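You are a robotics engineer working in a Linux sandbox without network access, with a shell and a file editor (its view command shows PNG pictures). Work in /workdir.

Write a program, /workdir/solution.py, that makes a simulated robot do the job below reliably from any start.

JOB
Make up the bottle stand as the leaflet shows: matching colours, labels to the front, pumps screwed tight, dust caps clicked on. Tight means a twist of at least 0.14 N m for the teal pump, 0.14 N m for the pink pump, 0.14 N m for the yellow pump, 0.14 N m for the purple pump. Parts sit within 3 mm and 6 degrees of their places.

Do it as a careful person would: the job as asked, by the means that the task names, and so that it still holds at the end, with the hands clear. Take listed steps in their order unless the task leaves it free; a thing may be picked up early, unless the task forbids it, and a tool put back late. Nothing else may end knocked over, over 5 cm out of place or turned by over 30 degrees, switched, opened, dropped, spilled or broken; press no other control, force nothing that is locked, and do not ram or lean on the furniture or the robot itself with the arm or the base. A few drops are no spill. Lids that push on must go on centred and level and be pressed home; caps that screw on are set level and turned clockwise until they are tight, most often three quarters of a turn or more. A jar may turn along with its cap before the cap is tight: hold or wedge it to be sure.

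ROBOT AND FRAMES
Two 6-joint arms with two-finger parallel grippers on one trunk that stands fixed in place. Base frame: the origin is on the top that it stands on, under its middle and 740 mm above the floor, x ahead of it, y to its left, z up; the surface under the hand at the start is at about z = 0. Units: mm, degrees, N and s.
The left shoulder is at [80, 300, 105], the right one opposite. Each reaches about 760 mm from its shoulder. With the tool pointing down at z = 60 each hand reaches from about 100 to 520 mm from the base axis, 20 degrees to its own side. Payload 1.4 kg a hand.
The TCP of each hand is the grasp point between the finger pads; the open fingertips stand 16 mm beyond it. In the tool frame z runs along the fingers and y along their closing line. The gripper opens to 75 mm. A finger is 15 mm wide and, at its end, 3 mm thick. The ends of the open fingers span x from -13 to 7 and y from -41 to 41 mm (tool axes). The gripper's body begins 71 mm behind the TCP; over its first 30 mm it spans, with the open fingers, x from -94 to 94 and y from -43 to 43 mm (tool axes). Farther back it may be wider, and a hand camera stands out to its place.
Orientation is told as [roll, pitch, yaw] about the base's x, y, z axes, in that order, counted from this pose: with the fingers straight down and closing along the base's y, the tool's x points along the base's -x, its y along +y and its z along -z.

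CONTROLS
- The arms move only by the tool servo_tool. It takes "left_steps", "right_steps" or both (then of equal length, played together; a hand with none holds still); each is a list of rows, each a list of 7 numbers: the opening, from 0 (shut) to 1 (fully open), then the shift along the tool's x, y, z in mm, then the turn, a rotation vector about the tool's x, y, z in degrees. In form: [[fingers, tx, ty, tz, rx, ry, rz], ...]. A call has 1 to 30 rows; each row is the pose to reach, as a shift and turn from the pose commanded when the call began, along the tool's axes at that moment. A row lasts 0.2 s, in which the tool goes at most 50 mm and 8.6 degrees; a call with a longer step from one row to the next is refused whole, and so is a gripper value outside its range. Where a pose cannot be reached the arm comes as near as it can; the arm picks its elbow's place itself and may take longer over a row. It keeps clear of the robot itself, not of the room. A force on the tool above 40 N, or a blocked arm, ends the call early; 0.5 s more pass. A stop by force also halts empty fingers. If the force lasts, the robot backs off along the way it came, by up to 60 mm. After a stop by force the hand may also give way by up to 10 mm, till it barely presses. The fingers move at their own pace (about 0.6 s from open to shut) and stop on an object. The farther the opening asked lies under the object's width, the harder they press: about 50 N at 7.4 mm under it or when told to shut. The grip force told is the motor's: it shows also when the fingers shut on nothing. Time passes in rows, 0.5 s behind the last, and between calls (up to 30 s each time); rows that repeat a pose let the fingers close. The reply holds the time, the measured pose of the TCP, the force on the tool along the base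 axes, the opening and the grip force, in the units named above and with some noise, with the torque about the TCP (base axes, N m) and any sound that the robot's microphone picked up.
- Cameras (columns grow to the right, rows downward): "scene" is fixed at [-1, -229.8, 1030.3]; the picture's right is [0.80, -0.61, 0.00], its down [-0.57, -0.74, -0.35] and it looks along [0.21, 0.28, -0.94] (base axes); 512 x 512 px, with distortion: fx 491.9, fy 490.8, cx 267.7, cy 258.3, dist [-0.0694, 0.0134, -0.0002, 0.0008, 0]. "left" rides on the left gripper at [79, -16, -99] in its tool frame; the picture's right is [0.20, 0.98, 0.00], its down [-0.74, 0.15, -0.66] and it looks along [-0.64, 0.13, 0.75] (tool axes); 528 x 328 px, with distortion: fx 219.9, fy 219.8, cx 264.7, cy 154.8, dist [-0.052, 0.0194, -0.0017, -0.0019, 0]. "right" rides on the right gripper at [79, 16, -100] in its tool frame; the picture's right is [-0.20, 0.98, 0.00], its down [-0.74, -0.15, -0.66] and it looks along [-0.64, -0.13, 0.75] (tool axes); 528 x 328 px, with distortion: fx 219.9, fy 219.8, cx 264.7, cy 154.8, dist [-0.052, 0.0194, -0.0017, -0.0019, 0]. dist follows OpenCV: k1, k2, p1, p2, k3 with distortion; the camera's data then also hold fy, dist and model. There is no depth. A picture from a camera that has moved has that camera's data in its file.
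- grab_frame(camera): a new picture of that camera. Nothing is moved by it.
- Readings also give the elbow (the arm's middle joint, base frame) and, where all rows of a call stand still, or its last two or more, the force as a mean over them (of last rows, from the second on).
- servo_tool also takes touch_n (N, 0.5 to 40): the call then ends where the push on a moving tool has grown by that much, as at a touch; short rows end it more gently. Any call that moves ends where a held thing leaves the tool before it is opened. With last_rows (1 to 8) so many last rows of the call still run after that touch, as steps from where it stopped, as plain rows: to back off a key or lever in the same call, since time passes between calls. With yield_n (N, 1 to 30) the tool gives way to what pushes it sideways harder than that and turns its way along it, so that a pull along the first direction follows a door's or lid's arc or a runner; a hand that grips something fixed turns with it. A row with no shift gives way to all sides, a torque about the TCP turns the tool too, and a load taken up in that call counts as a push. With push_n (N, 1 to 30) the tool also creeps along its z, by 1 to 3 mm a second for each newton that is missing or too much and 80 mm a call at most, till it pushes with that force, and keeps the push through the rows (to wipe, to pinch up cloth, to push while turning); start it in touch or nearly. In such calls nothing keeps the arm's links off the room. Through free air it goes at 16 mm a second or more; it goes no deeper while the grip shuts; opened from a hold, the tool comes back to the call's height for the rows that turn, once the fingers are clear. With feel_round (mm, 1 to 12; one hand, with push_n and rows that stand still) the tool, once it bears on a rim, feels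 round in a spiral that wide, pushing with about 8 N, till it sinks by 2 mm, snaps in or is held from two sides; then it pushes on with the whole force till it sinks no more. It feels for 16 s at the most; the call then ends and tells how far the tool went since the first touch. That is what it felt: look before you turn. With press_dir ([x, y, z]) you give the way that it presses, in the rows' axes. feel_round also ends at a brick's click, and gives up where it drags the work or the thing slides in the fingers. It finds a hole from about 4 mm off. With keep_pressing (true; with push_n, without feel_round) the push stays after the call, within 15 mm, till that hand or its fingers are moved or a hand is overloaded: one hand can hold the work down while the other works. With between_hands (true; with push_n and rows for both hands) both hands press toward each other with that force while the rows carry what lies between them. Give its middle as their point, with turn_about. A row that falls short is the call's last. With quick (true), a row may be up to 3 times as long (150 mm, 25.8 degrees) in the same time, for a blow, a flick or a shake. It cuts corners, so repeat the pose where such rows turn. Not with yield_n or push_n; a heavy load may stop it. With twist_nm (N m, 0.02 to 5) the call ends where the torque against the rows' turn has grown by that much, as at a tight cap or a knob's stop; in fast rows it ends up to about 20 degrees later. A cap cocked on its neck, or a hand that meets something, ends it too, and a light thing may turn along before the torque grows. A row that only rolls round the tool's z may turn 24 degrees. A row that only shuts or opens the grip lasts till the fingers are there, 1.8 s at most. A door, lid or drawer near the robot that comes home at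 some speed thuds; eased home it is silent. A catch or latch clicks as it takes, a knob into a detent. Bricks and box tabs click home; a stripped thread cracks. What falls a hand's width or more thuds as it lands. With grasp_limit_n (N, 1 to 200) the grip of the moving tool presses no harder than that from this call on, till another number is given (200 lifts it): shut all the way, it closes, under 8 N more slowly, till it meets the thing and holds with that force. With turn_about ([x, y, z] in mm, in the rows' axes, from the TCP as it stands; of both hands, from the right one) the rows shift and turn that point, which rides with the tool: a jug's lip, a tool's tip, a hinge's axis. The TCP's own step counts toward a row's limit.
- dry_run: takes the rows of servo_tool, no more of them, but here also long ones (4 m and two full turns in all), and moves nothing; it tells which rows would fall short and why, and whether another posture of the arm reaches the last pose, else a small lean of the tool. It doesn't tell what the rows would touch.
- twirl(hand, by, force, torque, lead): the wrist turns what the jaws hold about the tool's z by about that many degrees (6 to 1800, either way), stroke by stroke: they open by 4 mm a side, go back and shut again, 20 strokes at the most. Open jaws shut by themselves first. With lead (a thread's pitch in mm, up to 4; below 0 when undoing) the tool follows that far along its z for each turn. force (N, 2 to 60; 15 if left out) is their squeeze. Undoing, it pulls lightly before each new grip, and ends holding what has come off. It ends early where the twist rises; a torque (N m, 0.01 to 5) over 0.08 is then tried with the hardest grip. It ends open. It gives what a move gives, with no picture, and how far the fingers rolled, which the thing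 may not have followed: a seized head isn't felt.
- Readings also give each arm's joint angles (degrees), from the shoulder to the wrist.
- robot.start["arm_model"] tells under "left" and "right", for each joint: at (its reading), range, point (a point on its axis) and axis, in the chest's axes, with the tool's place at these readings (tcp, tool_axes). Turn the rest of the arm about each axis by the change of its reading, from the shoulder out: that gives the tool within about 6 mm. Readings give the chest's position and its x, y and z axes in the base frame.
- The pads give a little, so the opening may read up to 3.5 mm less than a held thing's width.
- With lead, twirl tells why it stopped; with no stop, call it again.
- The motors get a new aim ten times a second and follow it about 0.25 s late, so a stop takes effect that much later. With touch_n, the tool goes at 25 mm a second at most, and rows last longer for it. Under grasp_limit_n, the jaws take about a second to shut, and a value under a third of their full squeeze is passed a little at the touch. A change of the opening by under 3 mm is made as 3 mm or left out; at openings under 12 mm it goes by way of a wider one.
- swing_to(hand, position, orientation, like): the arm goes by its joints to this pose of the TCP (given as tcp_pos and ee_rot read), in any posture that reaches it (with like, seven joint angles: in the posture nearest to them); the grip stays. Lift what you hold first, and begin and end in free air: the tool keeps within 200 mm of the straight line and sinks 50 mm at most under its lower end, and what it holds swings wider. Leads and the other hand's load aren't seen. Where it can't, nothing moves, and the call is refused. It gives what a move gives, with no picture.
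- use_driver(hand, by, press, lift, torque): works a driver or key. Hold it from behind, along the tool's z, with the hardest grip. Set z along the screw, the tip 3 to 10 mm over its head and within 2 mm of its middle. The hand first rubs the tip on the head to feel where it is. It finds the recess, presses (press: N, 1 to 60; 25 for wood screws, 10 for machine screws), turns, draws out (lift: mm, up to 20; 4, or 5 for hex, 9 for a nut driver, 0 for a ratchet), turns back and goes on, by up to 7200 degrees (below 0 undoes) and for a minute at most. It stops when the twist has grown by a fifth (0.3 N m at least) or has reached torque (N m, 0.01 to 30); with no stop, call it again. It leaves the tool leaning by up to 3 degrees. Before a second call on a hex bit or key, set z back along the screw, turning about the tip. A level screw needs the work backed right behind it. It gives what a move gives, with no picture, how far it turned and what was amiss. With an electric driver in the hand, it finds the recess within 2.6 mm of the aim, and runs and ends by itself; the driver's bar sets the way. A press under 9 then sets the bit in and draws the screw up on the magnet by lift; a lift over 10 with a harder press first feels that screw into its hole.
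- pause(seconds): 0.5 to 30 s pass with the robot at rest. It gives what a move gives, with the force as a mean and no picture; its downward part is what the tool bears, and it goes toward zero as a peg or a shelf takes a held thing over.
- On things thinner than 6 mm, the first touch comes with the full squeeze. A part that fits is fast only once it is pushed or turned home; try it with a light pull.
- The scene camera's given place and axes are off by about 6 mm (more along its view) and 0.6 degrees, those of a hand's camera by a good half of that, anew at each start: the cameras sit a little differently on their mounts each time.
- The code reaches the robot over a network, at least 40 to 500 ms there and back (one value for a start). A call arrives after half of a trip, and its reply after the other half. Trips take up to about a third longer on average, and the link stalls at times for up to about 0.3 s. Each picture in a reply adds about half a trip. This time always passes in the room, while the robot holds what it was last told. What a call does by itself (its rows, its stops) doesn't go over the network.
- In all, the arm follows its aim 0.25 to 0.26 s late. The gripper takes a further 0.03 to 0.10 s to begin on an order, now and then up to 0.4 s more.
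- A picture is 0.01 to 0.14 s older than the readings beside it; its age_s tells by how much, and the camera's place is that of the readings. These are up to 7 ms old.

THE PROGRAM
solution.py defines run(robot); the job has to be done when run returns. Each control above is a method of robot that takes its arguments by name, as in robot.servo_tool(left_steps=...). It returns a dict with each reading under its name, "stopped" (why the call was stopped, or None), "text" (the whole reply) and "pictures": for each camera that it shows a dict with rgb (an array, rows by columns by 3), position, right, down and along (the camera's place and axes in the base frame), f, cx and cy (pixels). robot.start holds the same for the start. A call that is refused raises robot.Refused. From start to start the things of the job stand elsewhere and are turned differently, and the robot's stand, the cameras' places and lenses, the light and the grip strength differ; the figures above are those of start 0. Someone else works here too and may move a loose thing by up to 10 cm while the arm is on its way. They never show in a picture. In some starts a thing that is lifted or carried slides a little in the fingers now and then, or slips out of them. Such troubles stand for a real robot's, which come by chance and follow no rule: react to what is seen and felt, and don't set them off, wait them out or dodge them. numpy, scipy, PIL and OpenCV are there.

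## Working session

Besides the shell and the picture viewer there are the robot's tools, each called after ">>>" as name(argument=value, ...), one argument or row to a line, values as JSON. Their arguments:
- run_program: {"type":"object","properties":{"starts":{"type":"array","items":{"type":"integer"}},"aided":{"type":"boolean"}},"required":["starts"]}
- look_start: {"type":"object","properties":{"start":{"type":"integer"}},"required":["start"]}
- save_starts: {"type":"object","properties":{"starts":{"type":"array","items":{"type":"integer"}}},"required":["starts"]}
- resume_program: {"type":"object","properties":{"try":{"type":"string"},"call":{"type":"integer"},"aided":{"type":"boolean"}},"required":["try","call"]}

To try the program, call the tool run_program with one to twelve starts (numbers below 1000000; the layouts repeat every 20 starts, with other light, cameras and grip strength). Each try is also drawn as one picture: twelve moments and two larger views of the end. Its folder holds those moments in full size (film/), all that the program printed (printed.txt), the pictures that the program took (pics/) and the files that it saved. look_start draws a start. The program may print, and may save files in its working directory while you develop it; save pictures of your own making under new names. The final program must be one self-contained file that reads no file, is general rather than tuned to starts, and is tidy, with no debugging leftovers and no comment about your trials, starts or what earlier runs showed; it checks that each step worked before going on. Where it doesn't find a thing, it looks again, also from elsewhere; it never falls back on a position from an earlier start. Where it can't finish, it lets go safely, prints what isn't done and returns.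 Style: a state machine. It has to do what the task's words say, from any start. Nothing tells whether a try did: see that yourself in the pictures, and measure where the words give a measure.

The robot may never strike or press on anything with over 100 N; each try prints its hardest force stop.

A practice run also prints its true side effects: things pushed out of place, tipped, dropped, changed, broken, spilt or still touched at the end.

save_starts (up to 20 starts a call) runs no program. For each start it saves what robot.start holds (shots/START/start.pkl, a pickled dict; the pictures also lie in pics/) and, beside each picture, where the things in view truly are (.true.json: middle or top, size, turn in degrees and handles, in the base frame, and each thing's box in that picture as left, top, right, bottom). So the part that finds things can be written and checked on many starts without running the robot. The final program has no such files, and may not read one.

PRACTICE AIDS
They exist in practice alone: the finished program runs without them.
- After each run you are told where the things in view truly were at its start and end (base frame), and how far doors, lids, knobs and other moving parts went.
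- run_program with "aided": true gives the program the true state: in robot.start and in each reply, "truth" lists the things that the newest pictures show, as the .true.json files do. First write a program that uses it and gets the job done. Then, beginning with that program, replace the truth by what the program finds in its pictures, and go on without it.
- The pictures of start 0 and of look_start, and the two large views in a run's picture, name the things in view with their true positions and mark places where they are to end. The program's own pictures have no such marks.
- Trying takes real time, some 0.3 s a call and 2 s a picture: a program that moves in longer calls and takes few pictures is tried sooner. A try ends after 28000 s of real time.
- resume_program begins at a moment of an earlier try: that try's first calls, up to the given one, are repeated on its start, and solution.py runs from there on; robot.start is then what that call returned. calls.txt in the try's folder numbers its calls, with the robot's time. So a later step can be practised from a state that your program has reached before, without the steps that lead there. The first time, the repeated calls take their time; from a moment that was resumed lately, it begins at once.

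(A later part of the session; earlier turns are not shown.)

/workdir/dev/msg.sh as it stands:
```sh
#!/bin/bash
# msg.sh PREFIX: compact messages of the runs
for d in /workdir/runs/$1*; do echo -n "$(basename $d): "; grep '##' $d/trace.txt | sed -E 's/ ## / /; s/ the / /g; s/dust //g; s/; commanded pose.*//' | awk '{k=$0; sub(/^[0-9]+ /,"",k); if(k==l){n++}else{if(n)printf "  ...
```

>>> run_program(
  starts=[106,108],
  aided=true,
)

```text
start 106: the program ran to its end; ended at 4368 s after 1987 calls; force stops 2, the hardest at 47 N; side effects: pump rack tipped; picture: runs/030_start106/film.png
truly, at the start (base frame, mm): teal refill bottle middle [329.0, 323.0, 43.0], turned 162.0 degrees; pink refill bottle middle [150.0, 95.0, 43.0], turned -80.0 degrees; yellow refill bottle middle [179.0, 240.0, 43.0], turned -103.0 degrees; purple refill bottle middle [337.0, 237.0, 43.0], turned -94.0 degrees; teal pump middle [358.0, -230.0, 69.0], turned -76.0 degrees; dust cap middle [134.0, -221.0, 17.0], turned -79.0 degrees; pink pump middle [251.0, -256.0, 69.0], turned -76.0 degrees; dust cap middle [148.0, -360.0, 17.0], turned -115.0 degrees; dust cap middle [424.0, -339.0, 17.0], turned -83.0 degrees; purple pump middle [307.0, -238.0, 78.0], turned -88.0 degrees; dust cap middle [341.0, -369.0, 17.0], turned -125.0 degrees; pump holder middle [331.0, -236.0, 38.0], turned 14.0 degrees; bottle stand leaflet middle [605.0, 86.0, 133.0], turned -99.0 degrees; bottle stand middle [312.0, 0.0, 17.0], turned -90.0 degrees
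truly, at the end (base frame, mm): teal refill bottle middle [329.0, 323.0, 43.0], turned 162.0 degrees; pink refill bottle middle [157.0, 51.0, 43.0], turned -80.0 degrees; purple refill bottle middle [337.0, 237.0, 43.0], turned -94.0 degrees; teal pump middle [354.0, -373.0, 18.0], turned 158.0 degrees; dust cap middle [134.0, -221.0, 17.0], turned -79.0 degrees; pink pump middle [253.0, -412.0, 19.0], turned -175.0 degrees; dust cap middle [152.0, -335.0, 17.0], turned -124.0 degrees; dust cap middle [566.0, -291.0, 14.0], turned -162.0 degrees; purple pump middle [307.0, -382.0, 19.0], turned -86.0 degrees; dust cap middle [299.0, -424.0, 17.0], turned -114.0 degrees; pump holder middle [307.0, -328.0, 35.0], turned 27.0 degrees; bottle stand middle [313.0, 0.0, 17.0], turned -90.0 degrees
127 carry: INJECTED
130 carry: INJECTED
133 carry: INJECTED
136 carry: INJECTED

start 108: the program ran to its end; ended at 2424 s after 1307 calls; force stops 0; side effects: none; picture: runs/030_start108/film.png
truly, at the start (base frame, mm): teal refill bottle middle [334.0, 241.0, 43.0], turned -48.0 degrees; pink refill bottle middle [188.0, 133.0, 43.0], turned -97.0 degrees; yellow refill bottle middle [251.0, 216.0, 43.0], turned -71.0 degrees; purple refill bottle middle [390.0, 113.0, 43.0], turned -131.0 degrees; teal pump middle [309.0, -340.0, 69.0], turned -97.0 degrees; dust cap middle [217.0, -450.0, 17.0], turned -63.0 degrees; pink pump middle [200.0, -328.0, 69.0], turned -97.0 degrees; dust cap middle [201.0, -512.0, 17.0], turned -71.0 degrees; yellow pump middle [364.0, -347.0, 69.0], turned -97.0 degrees; dust cap middle [462.0, -397.0, 17.0], turned -121.0 degrees; purple pump middle [255.0, -334.0, 69.0], turned -97.0 degrees; dust cap middle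 [343.0, -508.0, 17.0], turned 57.0 degrees; pump holder middle [282.0, -337.0, 38.0], turned -7.0 degrees; bottle stand middle [312.0, -100.0, 17.0], turned -90.0 degrees; bottle stand leaflet middle [547.0, -23.0, 133.0], turned -86.0 degrees
truly, at the end (base frame, mm): teal refill bottle middle [334.0, 241.0, 43.0], turned -48.0 degrees; pink refill bottle middle [228.0, 93.0, 43.0], turned -97.0 degrees; yellow refill bottle middle [320.0, -134.0, 55.0], turned -89.0 degrees; purple refill bottle middle [390.0, 113.0, 43.0], turned -131.0 degrees; teal pump middle [309.0, -340.0, 69.0], turned -97.0 degrees; dust cap middle [217.0, -450.0, 17.0], turned -63.0 degrees; pink pump middle [200.0, -328.0, 69.0], turned -97.0 degrees; dust cap middle [202.0, -504.0, 17.0], turned -74.0 degrees; yellow pump middle [320.0, -134.0, 82.0], turned -103.0 degrees; dust cap middle [462.0, -397.0, 17.0], turned -121.0 degrees; purple pump middle [255.0, -334.0, 69.0], turned -97.0 degrees; dust cap middle [343.0, -508.0, 17.0], turned 57.0 degrees; pump holder middle [282.0, -337.0, 38.0], turned -7.0 degrees; bottle stand middle [313.0, -100.0, 17.0], turned -90.0 degrees
124 carry: INJECTED
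127 carry: INJECTED
130 carry: INJECTED
133 carry: INJECTED
```

```bash
cd /workdir; dev/msg.sh 030 1500; for s in 106 108; do echo == $s; grep -E 'plan |stance|seat |turned|examine|##|stroke' runs/030_start$s/trace.txt | grep -v INJECTED | awk '$2=="stroke"{printf "%d ",$3; next} {print}' | cut -c1-170 | head -26; done
```

```text
030_start106:  | 127 carry: INJECTED x9 | 374 lower: cap catches on yellow pump x4 | 827 lower: cap does not go all way down | 831 carry: right arm was stopped (stopped in row 6 (right hand): force on tool passed its limit at 47 N (the r | 839 lower: cap does not go all way down x3 | 860 let_go: right arm was stopped (stopped in row 4 (right hand): arm was blocked (hand on something outside) | 864 let_go: right arm was stopped (stopped in row 4 (right hand): force on tool passed its limit at 42 N (the  | 876 review: yellow pump does not sit as it should | 1084 lower: yellow pump catches on yellow bottle x5 | 1963 screw: right arm was stopped (stopped in row 9 (right hand): held thing left tool | 1987 Not done: pink bottle on stand (INJECTED). | 1987 Not done: cap on yellow pump (the right arm was stopped (stopped in row 4 (right hand): force on tool pas
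030_start108:  | 124 carry: INJECTED x9 | 377 lower: cap catches on yellow pump x8 | 1307 Not done: pink bottle on stand (INJECTED). | 1307 Not done: cap on yellow pump (the cap catches on yellow pump).
== 106
120 plan pink bottle left 0.00 0.20 0
163 examine pink bottle [165.96 37.52 35.5 ] 0.00 0.00 [ 0.46 -0.47 0. -0.5 ]
172 plan yellow bottle left 0.00 2.86 0
194 seat yellow bottle 0.77 [ 0.43 -0.02 -0.76 -0.07 0.11 -0.12] [0.71 0. 0. 0. ]
199 plan yellow pump right 15.00 1.47 0
227 seat yellow pump 0.85 [ 0.16 -0.21 8.36 -0.01 0.05 0. ] [0. 0. 0. 0.]
229 stance right 0 29
0 21 240 turned 42.00 [-0.09 -0.29 -0.15 0.1 0.07 0.14]
243 seat yellow pump 0.82 [0. 0.03 8.35 0.03 0.04 0. ] [0. 0. 0. 0.]
245 seat yellow pump 0.68 [ 0.08 0.44 1.7 -0.12 0.06 0. ] [0. 0. 0. 0.]
249 plan dust cap right -22.50 2.06 0
374 ## lower: the dust cap catches on the yellow pump
493 ## lower: the dust cap catches on the yellow pump
511 examine dust cap [ 134.04 -371.95 16.85] 0.00 0.00 [ 0. -1.76 0. 0. ]
515 plan dust cap right -22.50 2.11 0
672 ## lower: the dust cap catches on the yellow pump
817 ## lower: the dust cap catches on the yellow pump
827 ## lower: the dust cap does not go all the way down
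831 ## carry: the right arm was stopped (stopped in row 6 (right hand): the force on the tool passed its limit at 47 N (the readings are from after the stop); the command
839 ## lower: the dust cap does not go all the way down
847 ## lower: the dust cap does not go all the way down
856 ## lower: the dust cap does not go all the way down
860 ## let_go: the right arm was stopped (stopped in row 4 (right hand): the arm was blocked (hand on something outside); the commanded pose is now the measured one)
864 ## let_go: the right arm was stopped (stopped in row 4 (right hand): the force on the tool passed its limit at 42 N (the readings are from after the stop); the comman
872 seat yellow pump 0.00 [ 0.03 -0.03 5.06 0. 0. 0. ] [0. 0. 0. 0.]
874 seat yellow pump 0.00 [ 0.01 0.02 0.44 -0. 0. -0. ] [0. 0. 0. 0.]
== 108
117 plan pink bottle left 15.00 0.65 0
159 examine pink bottle [228.65 99.94 35.5 ] 0.00 0.00 [ 1.62 -0.61 0. -0.51]
163 plan yellow bottle left 22.50 1.76 0
184 seat yellow bottle 0.89 [-0.33 0.08 -0.61 0.1 0.17 0.86] [ 0. 0. 0. -0.6]
188 seat yellow bottle 0.79 [ 0.1 -0.29 0.2 -0.01 0.03 -0.52] [1.05 0. 0. 0. ]
192 plan yellow pump right 15.00 1.03 0
228 seat yellow pump 0.86 [-0.05 0.7 8.1 -0.13 -0.07 0. ] [0. 0. 0. 0.]
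230 stance right 0 29
0 21 242 turned 42.00 [ 0.03 -0.19 0.14 -0.06 0.12 -0.04]
245 seat yellow pump 0.86 [-0.04 0.44 8.1 -0.11 -0.01 -0. ] [0. 0. 0. 0.]
247 seat yellow pump 0.66 [-0. -0.06 1.86 -0.01 -0.02 0. ] [0. 0. 0. 0.]
251 plan dust cap right 7.50 0.55 0
377 ## lower: the dust cap catches on the yellow pump
494 ## lower: the dust cap catches on the yellow pump
511 examine dust cap [ 205.63 -505.23 16.85] 0.00 0.00 [ 0. -2.71 0. 0. ]
515 plan dust cap right 7.50 0.55 0
646 ## lower: the dust cap catches on the yellow pump
760 ## lower: the dust cap catches on the yellow pump
777 examine dust cap [ 204.82 -505.42 16.85] 0.00 0.00 [ 0. -2.78 0. 0. ]
781 plan dust cap right 7.50 0.55 0
899 ## lower: the dust cap catches on the yellow pump
1013 ## lower: the dust cap catches on the yellow pump
1030 examine dust cap [ 204.41 -502.14 16.85] 0.00 0.00 [ 0. -2.64 0. 0. ]
1034 plan dust cap right 7.50 0.55 0
1171 ## lower: the dust cap catches on the yellow pump
1293 ## lower: the dust cap catches on the yellow pump
```

```bash
cd /workdir; wc -l src/*.py; cat src/70_job.py
```

```text
   185 src/10_geometry.py
   117 src/20_solids.py
    80 src/25_shapes.py
   225 src/30_view.py
   339 src/35_things.py
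    69 src/40_calibration.py
   153 src/50_arm.py
   151 src/55_clearance.py
   286 src/60_cell.py
   188 src/65_planning.py
   507 src/70_job.py
     2 src/90_main.py
  2302 total
# ---------------------------------------------------------------------------
# The job, as a state machine
# ---------------------------------------------------------------------------

class State(enum.Enum):
    """Each state is handled by the method of Job that its value names."""
    SURVEY = "survey"
    CHOOSE = "choose"
    LOCATE = "locate"
    REACH = "reach"
    PICK = "pick"
    CARRY = "carry"
    LOWER = "lower"
    RELEASE = "release"
    SCREW = "screw"
    PRESS = "press"
    CHECK = "check"
    REVIEW = "review"
    RECOVER = "recover"
    LET_GO = "let_go"
    FINISH = "finish"
    END = None


@dataclass
class Fitting:
    """Heights of a part over the origin of what bears it, and what follows once it is set on."""
    set_on: float
    home: float
    catches: dict               # heights over set_on at which it may catch, and its play at each
    then: State

    @property
    def depth(self):
        return self.set_on - self.home


FITTINGS = {BOTTLE: Fitting(11.0, 11.0, {23: 1.6}, State.CHECK),
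            PUMP: Fitting(78.0, 70.5, {70: 3.5, 8: 1.2}, State.SCREW),
            CAP: Fitting(20.3, 19.2, {27: 3.5, 5: 1.4}, State.PRESS)}
# Aims to try, in steps of the play; a part's place is least sure across the closing line (y)
AIMS = np.array([(x, 0, 0) for x in (0, -1, 1, -2, 2)] + [(x, y, 0) for x in (0, -1.5, 1.5) for y in (1, -1)]
                + [(x, 0, 0) for x in (-3, 3, -4, 4)])
FARTHEST_AIM = 7.5
HEIGHT_TOLERANCE = 3.7
AWKWARD = 3.0               # the cost of a plan
SCREW_SQUEEZE, SCREW_OPENING, SCREW_GRIP_HEIGHT = 30.0, 39.0, 14.0
THREAD_PITCH, MOST_TURNS, TIGHT_TWIST = 2.5, 5, 0.25
PRESS_OPENING, PRESS_FORCES, FIRM_PRESS = 12.0, (8, 14, 18, 22, 26, 30), 18
MOST_RELAYS, SETBACKS_PER_STEP, SETBACKS_IN_ALL = 8, 8, 45


@dataclass(eq=False)
class Step:
    """One part that has to go on what bears it."""
    part: Thing
    bearer: Thing
    offset: float = 0.0         # along the bearer's y axis
    needs: "Step" = None
    turned: float = 0.0         # degrees by which the part has been screwed on
    fastened: bool = False      # the twist got firm, or the click was heard
    done: bool = False
    setbacks: int = 0
    put_off: bool = False       # its grasp was awkward, so its neighbours go first
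    relays: int = 0
    trouble: str = "what it goes on is not ready"

    @property
    def fitting(self):
        return FITTINGS[self.part.kind]

    @property
    def home(self):
        return self.bearer.pose @ shift([0, self.offset, self.fitting.home])

    @property
    def set_on(self):
        return raised(self.home, self.fitting.depth)

    @property
    def ready(self):
        return not self.done and self.setbacks < SETBACKS_PER_STEP and (self.needs is None or self.needs.done)

    @property
    def joined(self):
        """Whether the part is on what bears it and has been worked on there; it can't be lifted off."""
        return bool(self.fastened or self.turned) and norm((self.part.pose - self.home)[:3, 3] * [2, 2, 1]) < 24

    def seats(self, part, highest):
        """Whether the part, as given, sits the right way round on its place, at most so high over home."""
        off = to_vector(inverse(self.home) @ part.pose)
        return (norm(off[:2]) < 6 and -HEIGHT_TOLERANCE < off[2] < highest + HEIGHT_TOLERANCE
                and tilt_of(part.pose) < 12 and (part.kind.round or part.label_known and abs(off[5]) < 20))


class Job:
    def __init__(self, robot):
        self.robot, self.cell = robot, Cell(robot)
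        self.steps = [Step(bottle, self.cell.stand, (1.5 - bottle.colour) * POCKET_PITCH)
                      for bottle in self.cell.bottles]
        for parts in (self.cell.pumps, self.cell.caps):
            self.steps += [Step(part, below.part, needs=below) for part, below in zip(parts, self.steps[-4:])]
        self.step = self.plan = self.origin = self.stance = self.spot = None
        self.arm = self.cell.arms[0]
        self.setbacks = 0

    def run(self):
        state = State.SURVEY
        while state is not State.END:
            try:
                state = getattr(self, state.value)()
            except (Setback, self.robot.Refused) as trouble:
                print(f"{state.value}: {trouble}")
                self.setbacks += 1
                if self.step:
                    self.step.setbacks, self.step.trouble = self.step.setbacks + 1, str(trouble)
                state = State.RECOVER if self.setbacks < SETBACKS_IN_ALL + 5 else State.FINISH

    # Finding the work

    def survey(self):
        self.cell.survey()
        goals = [raised(step.home, FITTINGS[PUMP].home + FITTINGS[CAP].set_on) for step in self.steps[:4]]
        for step, cap in zip(self.steps[-4:], dealt_caps(self.cell, goals)):
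            step.part = cap
        return State.CHOOSE

    def choose(self):
        """Bottles, then pumps, then caps; of these, the one that has given the least trouble."""
        if self.setbacks >= SETBACKS_IN_ALL:
            return State.FINISH
        ready = [step for step in self.steps if step.ready]
        self.step = min((step for step in ready if step.part.kind is ready[0].part.kind),
                        key=lambda step: (step.setbacks // 2, step.put_off), default=None)
        return State.LOCATE if self.step else State.REVIEW

    def locate(self):
        """Find whatever is lost, and which way round the part is."""
        cell, step, part = self.cell, self.step, self.step.part
        for thing in cell.things:
            if thing.lost and (thing is part or not thing.searched_in_vain):
                cell.find_again(thing, *[step.set_on] * (thing is part))
                thing.searched_in_vain = thing.lost
        if part.lost:
            raise Setback(f"the {part.name} is nowhere to be seen")
        for _ in range(3):
            if part.doubtful_sides:
                self.confirm(cell.look_from(part, *part.doubtful_sides), LEVEL)
        if step.seats(part, step.fitting.depth):
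            return step.fitting.then
        if step.joined:
            raise Setback(f"the {part.name} sits askew")
        if step.relays > MOST_RELAYS:
            raise Setback(f"the {part.name} gets no nearer to its place")
        step.turned, step.fastened = 0.0, False
        return State.REACH

    def confirm(self, view, spread):
        """Place the part anew by one view, or count it as lost."""
        part = self.step.part
        score, found = refit(part, [view], self.cell.known(part), spread)
        trace("confirm", part.name, score, to_vector(inverse(part.pose) @ found.pose), found.clues)
        if score < FAIR:
            part.lost = True
            raise Setback(f"the {part.name} is not where it was")
        part.pose, part.clues = found.pose, found.clues
        if part.kind is CAP and tilt_of(part.pose) > 45:
            read_mouth(part, [view], self.cell.known(part))

    # Moving a part

    def reach(self):
        """Bring the open hand over the part, and see that nothing has been moved meanwhile."""
        cell, part, fitting = self.cell, self.step.part, self.step.fitting
        plan = self.plan = Mover(cell, part).plan(self.step.set_on, max(fitting.catches))
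        if plan.cost > AWKWARD and not self.step.put_off:
            self.step.put_off = True
            return State.CHOOSE
        arm = self.arm = plan.arm
        planned = part.pose @ plan.grasp
        hover = shift(approach(part, part.pose, planned)) @ planned
        stations = [arm.calibration.joints(hover)]
        high = arm.calibration.joints(raised(hover, 85))
        arm.grip = part.kind.width + 2 * FINGER_GAP
        if hover[2, 3] < 100 and joint_margin(high) > 0 and cell.room(arm, arm.grip).free(high):
            stations.insert(0, high)
        sight = None
        for station in stations:
            cell.travel(arm, station)
            view = cell.look(arm)
            gone = cell.note_changes(view)
            if gone:
                raise Setback(f"the {gone[0].name} is not where it was")
            if len(Outline(view, part, cell.known(part)).points) > 30:
                sight = view
        if sight:
            self.confirm(sight, UNTILTED)
        moved = to_vector(inverse(planned) @ part.pose @ plan.grasp)
        if norm(moved[:3]) > 7 or norm(moved[3:]) > 8:
            raise Setback(f"the {part.name} does not stand as planned for")
        return State.PICK

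    def pick(self):
        arm, part = self.arm, self.step.part
        tool = part.pose @ self.plan.grasp
        arm.slide(tool, 6)
        if arm.settle(tool, PAD, 1.2, 3) > 4:
            raise Setback(f"the fingers do not get round the {part.name}")
        arm.set_grip(0, grasp_limit_n=part.kind.squeeze)
        if not arm.spans(part.kind):
            part.lost = True
            raise Setback(f"the fingers miss the {part.name}")
        arm.take_load(part, self.plan.grasp)
        self.origin = part.pose
        arm.slide(arm.eased(shift(withdrawal(part)) @ tool))
        self.feel_load()
        self.cell.look(arm)
        return State.CARRY

    def feel_load(self):
        if not self.arm.holding:
            raise Setback(f"the {self.arm.load.name} is not between the fingers")

    def catches(self):
        if self.plan.final:
            return self.step.fitting.catches
        return {TUBE_LENGTH: 3.0} if self.arm.load.kind is PUMP and tilt_of(self.plan.goal) < 55 else {}

    def leading_point(self, height):
        """The point of the held part, in the tool frame, that has to find its way at this height."""
        return apply(self.arm.hold, -TUBE_LENGTH * Z * (height > TUBE_LENGTH - 15))

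    def hand_for(self, height, offset=0 * Z):
        """The tool pose that puts the held part so high over its goal."""
        tool = shift(offset) @ raised(self.plan.goal, height) @ inverse(self.arm.hold)
        return self.arm.eased(tool, self.leading_point(height))

    def height(self):
        return (self.arm.tool @ self.arm.hold)[2, 3] - self.plan.goal[2, 3]

    def carry(self):
        """Take the part over its goal, turned to suit the way in which it sits in the fingers."""
        arm, kind = self.arm, self.arm.load.kind
        hover = max(self.catches(), default=0) + HOVER
        goals = self.plan.goal @ spins_of(kind)
        tools = goals @ inverse(arm.hold)
        costs = strain(self.cell.room(arm, kind.width + 2 * FINGER_GAP), tools,
                       [approach(arm.load, self.plan.goal, tools) / 2, hover * Z / 2])
        trace("carry", costs[0], costs.min())
        if costs[0] > costs.min() + 3:
            self.plan.goal = goals[costs.argmin()]
        if self.plan.final and not np.isfinite(costs.min()):
            raise Setback(f"the {arm.load.name} sits too far askew in the fingers")
        self.cell.travel(arm, arm.calibration.joints(self.hand_for(hover)))
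        self.feel_load()
        return State.LOWER

    def aim(self):
        """See the held part and what it goes on in one picture, and shift the goal to suit."""
        self.feel_load()
        view, step, bearer = self.cell.look(self.arm), self.step, self.step.bearer
        if self.plan.final and bearer is not self.cell.stand:
            fit = fit_body(bearer, [view], self.cell.known(bearer), (0.5, 0.5, 0.3, 0, 0, 0.5), (5, 3, 2))
            trace("aim", to_vector(inverse(bearer.pose) @ fit.pose), fit.matched, fit.expected)
            if fit.support > 0.4:
                moved = fit.pose[:3, 3] - bearer.pose[:3, 3]
                self.plan.goal[:3, 3] = step.set_on[:3, 3] + moved

    def lower(self):
        """Let the part down, past each height at which it may catch, till it is borne."""
        arm = self.arm
        arm.sounds = ""
        self.aim()
        for catch, play in self.catches().items():
            self.descend(catch + 8, 8)
            self.pass_catch(catch, play)
        for _ in range(4):
            self.descend(-4, 9 if self.plan.final else 16)
            trace("down", self.height(), arm.force)
            if self.height() > -2.7:
                break
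            arm.hold = inverse(arm.tool) @ raised(arm.tool @ arm.hold, -self.height())
        return State.RELEASE

    def descend(self, height, lag):
        """Go down by short stretches, as long as the part follows."""
        for level in np.linspace(self.height(), height, int(abs(self.height() - height) / 16) + 2)[1:]:
            self.arm.slide(self.hand_for(level), 4)
            if self.height() > level + lag:
                self.arm.wobble(self.hand_for(level))
            if self.height() > level + lag:
                raise Setback(f"the {self.arm.load.name} does not go all the way down")

    def pass_catch(self, catch, play):
        arm, below, passed = self.arm, max(catch - 10, -4), max(catch - 4, 3)
        offsets = apply(turn(2, bearing(arm.tool[:3, 1]) - 90), play * AIMS)
        for offset in offsets[norm(offsets) <= FARTHEST_AIM]:
            self.aim()
            arm.settle(self.hand_for(catch + 4, offset), self.leading_point(catch), 0.6)
            arm.slide(self.hand_for(below, offset), 3)
            trace("catch", catch, *apply(turn(2, 90 - bearing(arm.tool[:3, 1])), [offset, (arm.tool @ arm.hold - self.plan.goal)[:3, 3]]).ravel(), arm.force)
            if self.height() > passed:
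                arm.wobble(self.hand_for(below, offset))
                trace("wobbled", self.height(), arm.force)
            if self.height() <= passed:
                return
            arm.slide(self.hand_for(catch + 6, offset), 4)
        raise Setback(f"the {arm.load.name} catches on the {self.step.bearer.name}")

    def release(self):
        arm, part = self.arm, self.arm.load
        self.feel_load()
        tool = self.hand_for(0)
        arm.slide(tool)
        arm.set_grip(part.kind.width + 2 * FINGER_GAP)
        part.pose, arm.load = self.plan.goal, None
        arm.slide(arm.eased(shift(approach(part, part.pose, tool)) @ tool))
        if self.plan.final:
            self.step.fastened = part.kind is CAP and arm.heard_click()
            return self.step.fitting.then
        self.step.relays, part.lost = self.step.relays + 1, part.kind.round
        return State.CHOOSE

    # Fastening

    def take_stance(self, height, point, opening, leans, longest):
        """Bring a hand over the part that was set on; tells how high over home the part sits."""
        cell, step = self.cell, self.step
        self.stance = plan_stance(cell, step.part, apply(step.home, height * Z), point, opening, leans, longest)
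        arm = self.arm = self.stance.arm
        joints, arm.grip = arm.calibration.joints(self.stand_off()), FULL_OPENING
        cell.travel(arm, joints)
        seat = self.inspect(step.fitting.depth)
        self.spot, arm.grip = apply(step.home, [*seat[:2], height]), opening
        cell.travel(arm, joints)
        arm.set_grip(opening, grasp_limit_n=200)
        trace("stance", arm.side, self.stance.lean, len(self.stance.yaws))
        return seat[2]

    def stand_off(self):
        step = self.step
        return self.stance.hover(apply(step.home, (step.fitting.depth + step.part.kind.height + 22) * Z))

    def screw(self):
        """Turn the pump clockwise, stroke by stroke, till two strokes running meet a firm twist."""
        step = self.step
        proud = self.take_stance(SCREW_GRIP_HEIGHT, PAD, SCREW_OPENING, (0, 8, 15, 22), 196)
        arm, yaws = self.arm, self.stance.yaws
        to_start = yaws[len(yaws) // 2::-1]
        arm.slide(self.screwing_hand(to_start[0]), 6)
        arm.settle(self.screwing_hand(to_start[0]), PAD, 1.0, 3)
        if step.fastened and proud > HEIGHT_TOLERANCE:
            self.unscrew(to_start)
        arm.follow(self.screwing_hand(to_start))
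        firm_strokes = 0
        while firm_strokes < 2:
            if step.turned > 360 * MOST_TURNS:
                step.turned -= 360
                raise Setback(f"the {step.part.name} turns without getting tight")
            firm_strokes = firm_strokes + 1 if self.stroke(yaws) else 0
        trace("turned", step.turned, arm.trim)
        step.fastened, step.part.pose = True, step.home
        arm.follow(self.screwing_hand(to_start[::-1]))
        arm.slide(self.stand_off())
        return State.CHECK

    def unscrew(self, yaws):
        """Turn back a pump that got firm before it was home, so that its thread can start anew."""
        while self.step.turned > -90:
            self.stroke(yaws)
        self.step.turned, self.step.fastened = 0.0, False

    def thread_left(self):
        depth = self.step.fitting.depth
        return np.clip(depth - self.step.turned * THREAD_PITCH / 360, 0, depth)

    def screwing_hand(self, yaws, push=0.0):
        return self.stance.hand(self.spot + (self.thread_left() - push) * Z, yaws)

    def stroke(self, yaws):
        """Grip, turn through the headings, let go and turn back; tells whether the twist got firm."""
        arm, rows, firm = self.arm, 0, False
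        arm.set_grip(0, grasp_limit_n=SCREW_SQUEEZE)
        if not arm.spans(PUMP):
            raise Setback(f"the fingers miss the collar of the {self.step.part.name}")
        trace("stroke", self.step.turned, arm.opening, arm.torque[2], arm.force)
        while rows < len(yaws) - 1 and not firm:
            headings = yaws[rows + 1:rows + (10 if rows and self.thread_left() > 0.5 else 4)]
            self.step.turned += yaws[rows] - headings[-1]
            arm.follow(self.screwing_hand(headings, 2.5 * (yaws[1] < yaws[0])))
            rows, firm = rows + len(headings), arm.torque[2] >= TIGHT_TWIST
            trace("twist", arm.torque[2], arm.opening, arm.force)
        arm.set_grip(SCREW_OPENING)
        arm.follow(self.screwing_hand(yaws[rows::-1]))
        return firm

    def press(self):
        """Press the cap home firmly with the fingertips, and harder still till it is heard to click."""
        step = self.step
        self.take_stance(CAP_HEIGHT + step.fitting.depth, NAIL, PRESS_OPENING, (10, 16, 22, 28), 0)
        arm, touch = self.arm, self.stance.hand(self.spot)
        arm.slide(raised(touch, 6))
        arm.settle(raised(touch, 6), NAIL)
        joints, arm.sounds = arm.calibration.joints(touch) + arm.trim, ""
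        for force in PRESS_FORCES:
            if force <= FIRM_PRESS or not step.fastened:
                arm.drive(np.linspace(arm.command, joints + arm.give(joints, -force * Z, NAIL), 4)[1:])
                trace("press", force, arm.force, apply(arm.tool, NAIL) - self.spot, arm.sounds)
                step.fastened |= arm.heard_click()
        arm.drive(np.linspace(arm.command, joints, 4)[1:])
        arm.slide(self.stand_off())
        arm.set_grip(FULL_OPENING)
        if not step.fastened:
            raise Setback(f"the cap does not click onto the {step.bearer.name}")
        return State.CHECK

    # Checking

    def inspect(self, highest, sides=(None, 165, 205)):
        """See that the part sits at most so high over home, and tell its shift from there.
        A doubt is settled by more looks from other sides."""
        cell, step, part = self.cell, self.step, self.step.part
        for side in sides:
            view = cell.look_from(part, side) if side else cell.look(self.arm)
            guess = Thing(part.solids, levelled(step.home, part.pose[2, 3]), part.kind, part.colour)
            score, found = refit(guess, [view], cell.known(part), (0.5, 0.5, 6, 0.3, 0.3, 1))
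            trace("seat", part.name, score, to_vector(inverse(step.home) @ found.pose), found.clues)
            if score > FAIR and step.seats(found, highest):
                return apply(inverse(step.home), found.pose[:3, 3])
        part.lost = True
        raise Setback(f"the {part.name} does not sit as it should")

    def check(self):
        self.inspect(0.0)
        self.step.part.pose, self.step.done = self.step.home, True
        return State.CHOOSE

    def review(self):
        """Look again at the topmost part in each pocket; a step that no longer holds is taken up again."""
        covered = [step.needs for step in self.steps if step.done or step.joined]
        for step in self.steps:
            if step.done and step not in covered:
                self.step, step.done = step, False
                self.inspect(0.0, (180, 150, 210))
                step.done = True
        return State.FINISH

    # Setbacks and the end

    def recover(self):
        """Get the hand clear; a part that it still holds is tried again, or else put back."""
        arm, step = self.arm, self.step
        if not self.cell.surveyed:
            return State.SURVEY if self.setbacks < 3 else State.FINISH
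        if arm.load:
            arm.set_grip(0)
            if not arm.holding:
                arm.lose_load()
        if not arm.load:
            arm.set_grip(min(max(arm.opening + 12, arm.grip), FULL_OPENING))
        self.rise(arm)
        if not arm.load:
            return State.CHOOSE
        if step.setbacks > SETBACKS_PER_STEP or self.setbacks >= SETBACKS_IN_ALL:
            return State.LET_GO
        if step.setbacks % 2 == 0:
            self.plan.goal, self.plan.final = self.origin, False
        self.cell.look(arm)
        return State.CARRY

    def rise(self, arm):
        """Lift the hand straight up till it is clear, as far as the arm allows."""
        tools = np.array([arm.eased(tool) for tool in raised(arm.tool, np.arange(0, 101, 10))])
        joints = arm.calibration.joints(tools)
        gaps = self.cell.room(arm, arm.opening, load=arm.load, hold=arm.hold).clearance(joints)
        merit = np.minimum(gaps, 12) + np.minimum(tools[:, 2, 3], 150) / 100 - 100 * (joint_margin(joints) < 0)
        arm.slide(tools[merit.argmax()])

    def let_go(self):
        """Lay a part that will go neither on nor back on the nearest free patch of the table."""
        arm = self.arm
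        room = self.cell.room(arm, FULL_OPENING, load=arm.load, hold=arm.hold)
        spheres = placed(arm.tool, room.spheres)
        ways = np.mgrid[-160:161:40, -200:201:40, 0:1].reshape(3, -1).T
        joints = arm.calibration.joints(shift(ways + (3 - (spheres[:, 2] - spheres[:, 3]).min()) * Z) @ arm.tool)
        joints = joints[(joint_margin(joints) > 0) & (room.clearance(joints) > 2) & (room.elbow_room(joints) > 0)]
        if len(joints) and self.step.setbacks <= SETBACKS_PER_STEP + 2 and self.setbacks <= SETBACKS_IN_ALL + 2:
            self.cell.travel(arm, joints[room.length(joints, arm.q).argmin()])
        arm.set_grip(FULL_OPENING)
        arm.lose_load()
        self.rise(arm)
        return State.CHOOSE

    def finish(self):
        for arm in (self.arm, self.cell.other(self.arm)):
            try:
                self.cell.park(arm)
            except (Setback, self.robot.Refused) as trouble:
                print(f"finish: {trouble}")
        for step in self.steps:
            if not step.done:
                print(f"Not done: {step.part.name} on the {step.bearer.name} ({step.trouble}).")
        if all(step.done for step in self.steps):
            print("The bottle stand is made up.")
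        return State.END
```

```bash
cd /workdir; cat src/65_planning.py src/90_main.py; cat dev/build.sh dev/inject.py dev/ed.py
```

```text
# ---------------------------------------------------------------------------
# Choosing an arm and a grasp
# ---------------------------------------------------------------------------

FINGER_GAP = 8.0                        # on each side of a part, before gripping and after letting go
HOVER = 16.0                            # under a carried part, before it is let down
LEANS = np.arange(-172.5, 181, 7.5)     # of the fingers against a part's axis
TOPPLING = lying(19, 16.5, 112.5)       # let go like this, a cap that stood on its head lies down
RELAY_COST = 5.0
MOST_CANDIDATES = 150
STROKE_STEP = 7.0                       # degrees a row when screwing


@dataclass
class Plan:
    arm: Arm
    grasp: np.ndarray       # the tool in the part's frame
    goal: np.ndarray        # the part's pose at the end
    final: bool             # False if the part is only put down for another grasp
    cost: float


def grasp_of(kind, lean, yaw):
    """Steep grasps serve fallen parts; they use the very tips, to stay off the table."""
    tips = tool_pose((0, 0, 0), 0, lean) @ shift(-PAD - 3 * Z * (abs(lean) > 40))
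    dip = -apply(tips, [(x, 0, z) for z, xs, _ in FINGER_SECTIONS[:2] for x in xs])[:, 2].min()
    return standing((kind.tip_height + min(dip, 10 if abs(lean) < 85 else 4)) * Z, yaw) @ tips


def spins_of(kind):
    """The turns that leave a part as it is."""
    return turn(2, np.arange(0, 360, 15 if kind.round else 360))


def approach(thing, where, tools):
    """The way up from each grasp, along the finger faces, that takes open fingers clear of a part."""
    closing, top = tools[..., :3, 1], apply(where, thing.corners)[:, 2].max()
    return (top - apply(tools, PAD)[..., 2:] + 22) * unit(Z - closing * closing[..., 2:])


def withdrawal(thing):
    """The way along which a part comes free of where it rests."""
    if thing.kind is PUMP and tilt_of(thing.pose) < 55:
        return (TUBE_LENGTH + 18) * thing.pose[:3, 2]
    return 40 * Z


def posture_cost(q, tools):
    """How awkward each run of postures is; inf if one is out of reach."""
    margin = joint_margin(q).min(-1)
    return (np.where(margin > 0, 2 * np.exp(-margin.clip(0) / 3), np.inf)
            + (q[..., 0, 5] / 130) ** 2 + ((180 - tilt_of(tools)) / 32) ** 2)


def strain(room, tools, ways):
    """How hard it is for an arm to be at each pose and to move off it along the ways given."""
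    offsets = np.stack([np.broadcast_to(share * way, (len(tools), 3))
                        for way in ways for share in (0, 0.15, 0.5, 1)], 1)
    result = np.full(len(tools), np.inf)
    able = np.flatnonzero((tilt_of(tools) > 88) & (abs(tools[:, 2, 1]) < 0.7))
    q = room.arm.calibration.joints(shift(offsets[able]) @ tools[able, None])
    cost = posture_cost(q, tools[able])
    able, q, cost = able[cost < 9], q[cost < 9], cost[cost < 9]
    gaps = room.clearance(q)
    result[able] = (cost + (5 - room.elbow_room(q).min(1)).clip(0) / 10
                    + np.where(gaps.min(1) > 1.5, 6 * np.exp(-gaps[:, 1:4].min(1).clip(0) / 4), np.inf))
    return result


def relay_spots(cell, thing):
    """Roomy patches of the table: one handy for each arm, and one for both."""
    spots = apply(cell.stand.pose, np.mgrid[-180:130:25, -385:390:35, 0:1].reshape(3, -1).T)
    gaps = np.min([other.distance(spots + 20 * Z) for other in cell.known(thing)], 0)
    left, right = (((norm(spots - arm.foot[:3, 3]) - 340) / 90) ** 2 for arm in cell.arms)
    best = {np.argmin(reach + 20 * np.exp(-gaps / 35)) for reach in (left, right, np.maximum(left, right))}
    return [spots[index] for index in sorted(best) if gaps[index] > 65]


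def relay_poses(cell, thing):
    """Poses in which a part could wait for another grasp."""
    kind = thing.kind
    rests = list(kind.fallen) if tilt_of(thing.pose) > 55 or kind is PUMP else []
    if kind is BOTTLE:
        rests = [rest @ turn(2, yaw) for rest in rests for yaw in range(0, 360, 90)]
        rests += list(turn(2, np.arange(0, 360, 30)))
    if kind is CAP:
        rests += kind.rests + (TOPPLING if tilt_of(thing.pose) > 135 else [])
    return [shift(spot) @ rest for spot in relay_spots(cell, thing) for rest in rests]


class Mover:
    """Weighs the ways to take a part to a goal. Its tables run by arm, grasp and spin."""

    def __init__(self, cell, thing, without=()):
        self.cell, self.thing = cell, thing
        self.spins = spins_of(thing.kind)
        self.grasps = np.array([grasp_of(thing.kind, lean, yaw) for lean in LEANS
                                for yaw in range(0, 360, 360 if thing.kind.round else 90)])
        self.rooms = [cell.room(arm, thing.kind.width + 2 * FINGER_GAP, [thing, *without]) for arm in cell.arms]

    def strains(self, where, way):
        tools = (where @ self.spins @ self.grasps[:, None]).reshape(-1, 4, 4)
        costs = [strain(room, tools, [approach(self.thing, where, tools), way]) for room in self.rooms]
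        return np.reshape(costs, (len(self.rooms), len(self.grasps), len(self.spins)))

    def allowed(self, arm, where, grasp):
        self.cell.park(self.cell.other(arm))
        tool = where @ grasp
        return arm.allows(tool) and arm.allows(shift(approach(self.thing, where, tool)) @ tool)

    @staticmethod
    def costs_to_go(leaving):
        """The cost of putting the part down in each pose and of getting it on to the first pose."""
        totals = leaving + np.r_[0, np.full(len(leaving) - 1, np.inf)][:, None, None]
        for _ in range(4):
            totals[1:] = leaving[1:] + RELAY_COST + (leaving[1:] + totals.min(0)).min((1, 2), keepdims=True)
        return totals

    def plan(self, goal, drop):
        """The first move of the easiest way to let the part down by `drop` into its goal."""
        taking = self.strains(self.thing.pose, withdrawal(self.thing))
        ends, leaving = [goal], [self.strains(goal, (drop + HOVER) * Z)]
        for _ in range(MOST_CANDIDATES):
            direct = (taking.min(-1) + leaving[0].min(-1)).min()
            if len(ends) == 1 and direct > RELAY_COST + 2 and taking.min() < np.inf:
                ends += relay_poses(self.cell, self.thing)
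                leaving += [self.strains(where, 40 * Z) for where in ends[1:]]
            totals = taking.min(-1) + self.costs_to_go(np.min(leaving, -1))
            if not np.isfinite(totals.min()):
                break
            end, side, index = np.unravel_index(totals.argmin(), totals.shape)
            arm, grasp = self.cell.arms[side], self.grasps[index]
            first, last = taking[side, index].argmin(), leaving[end][side, index].argmin()
            if not self.allowed(arm, self.thing.pose, self.spins[first] @ grasp):
                taking[side, index, first] = np.inf
            elif not self.allowed(arm, ends[end], self.spins[last] @ grasp):
                leaving[end][side, index, last] = np.inf
            else:
                trace("plan", self.thing.name, arm.side, LEANS[index * len(LEANS) // len(self.grasps)], totals.min(), end)
                return Plan(arm, self.spins[first] @ grasp, ends[end] @ self.spins[last - first],
                            end == 0, totals.min())
        raise Setback(f"no grasp takes the {self.thing.name} to its place")


def dealt_caps(cell, goals):
    """The caps are all alike: order them so that each is easy to take to its goal."""
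    costs = np.zeros((len(goals), len(cell.caps)))
    mover = Mover(cell, cell.caps[0], cell.bottles + cell.pumps + cell.caps)
    leaving = np.array([mover.strains(goal, 40 * Z).min(-1) for goal in goals])
    for index, cap in enumerate(cell.caps):
        if not cap.lost:
            costs[:, index] = (leaving + mover.strains(cap.pose, 40 * Z).min(-1)).min((1, 2))
    return [cell.caps[index] for index in linear_sum_assignment(np.minimum(costs, 12) ** 2)[1]]


@dataclass
class Stance:
    """How a hand works on a part in the stand: with `point` on the part's axis, and leaning."""
    arm: Arm
    point: np.ndarray
    lean: float
    yaws: np.ndarray        # clockwise through its stroke

    def hand(self, place, yaws=None):
        yaws = self.yaws[len(self.yaws) // 2] if yaws is None else yaws
        return tool_pose(place, yaws, self.lean) @ shift(-self.point)

    def hover(self, place):
        return self.arm.eased(self.hand(place))


def plan_stance(cell, thing, place, point, opening, leans, longest):
    """The easiest stance at a place on a thing, with a stroke of up to `longest` degrees."""
    options = []
    for arm, lean in itertools.product(cell.arms, leans):
        away = place - arm.foot[:3, 3]
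        yaws = bearing(away) + np.arange(126, -127, -STROKE_STEP)
        hands = Stance(arm, point, lean, yaws).hand(place, yaws)
        cost = strain(cell.room(arm, opening, [thing]), hands, [12 * Z]) + norm(away) / 100
        for first, last in itertools.combinations_with_replacement(range(len(yaws)), 2):
            span, worst = yaws[first] - yaws[last], cost[first:last + 1].max()
            if min(longest, 21) <= span <= longest and np.isfinite(worst):
                options.append((worst - span / 30, Stance(arm, point, lean, yaws[first:last + 1])))
    if not options:
        raise Setback(f"no hand can work on the {thing.name}")
    return min(options, key=lambda option: option[0])[1]


def run(robot):
    Job(robot).run()
#!/bin/bash
# build.sh: the real program (trace lines dropped); build.sh dev [extra.py]: with recorder and trace
cd /workdir
if [ -n "$1" ]; then shift; cat src/[0-8]*.py dev/pre.py "$@" > solution.py; else cat src/*.py | grep -v 'trace(' > solution.py; fi
python -c "import ast;ast.parse(open('/workdir/solution.py').read())"
# dev only: a false "tight", and a bottle that can be put nowhere
def main(robot):
    job=Job(robot); survey,screw,carry=job.survey,job.screw,job.carry; n=[0]
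    def short():
        r=survey(); job.steps=[job.steps[k] for k in (1,2,6,10)]; return r
    def false_screw():
        global TIGHT_TWIST
        n[0]+=1; TIGHT_TWIST=-1 if n[0]==1 else .25
        return screw()
    def bad_carry():
        if job.step is job.steps[0]: raise Setback('INJECTED')
        return carry()
    job.survey,job.screw,job.carry=short,false_screw,bad_carry; job.run()
def edit(p,*pairs):
    p='/workdir/src/'+p; s=open(p).read()
    for a,b in pairs:
        assert s.count(a)==1,(p,a[:60],s.count(a)); s=s.replace(a,b)
    open(p,'w').write(s)
def span(p,a,b,new):
    """replace from a up to (not including) b"""
    p='/workdir/src/'+p; s=open(p).read(); assert s.count(a)==1,(a,s.count(a)); i=s.index(a); j=s.index(b,i+1) if b else len(s)
    open(p,'w').write(s[:i]+new+s[j:])
```

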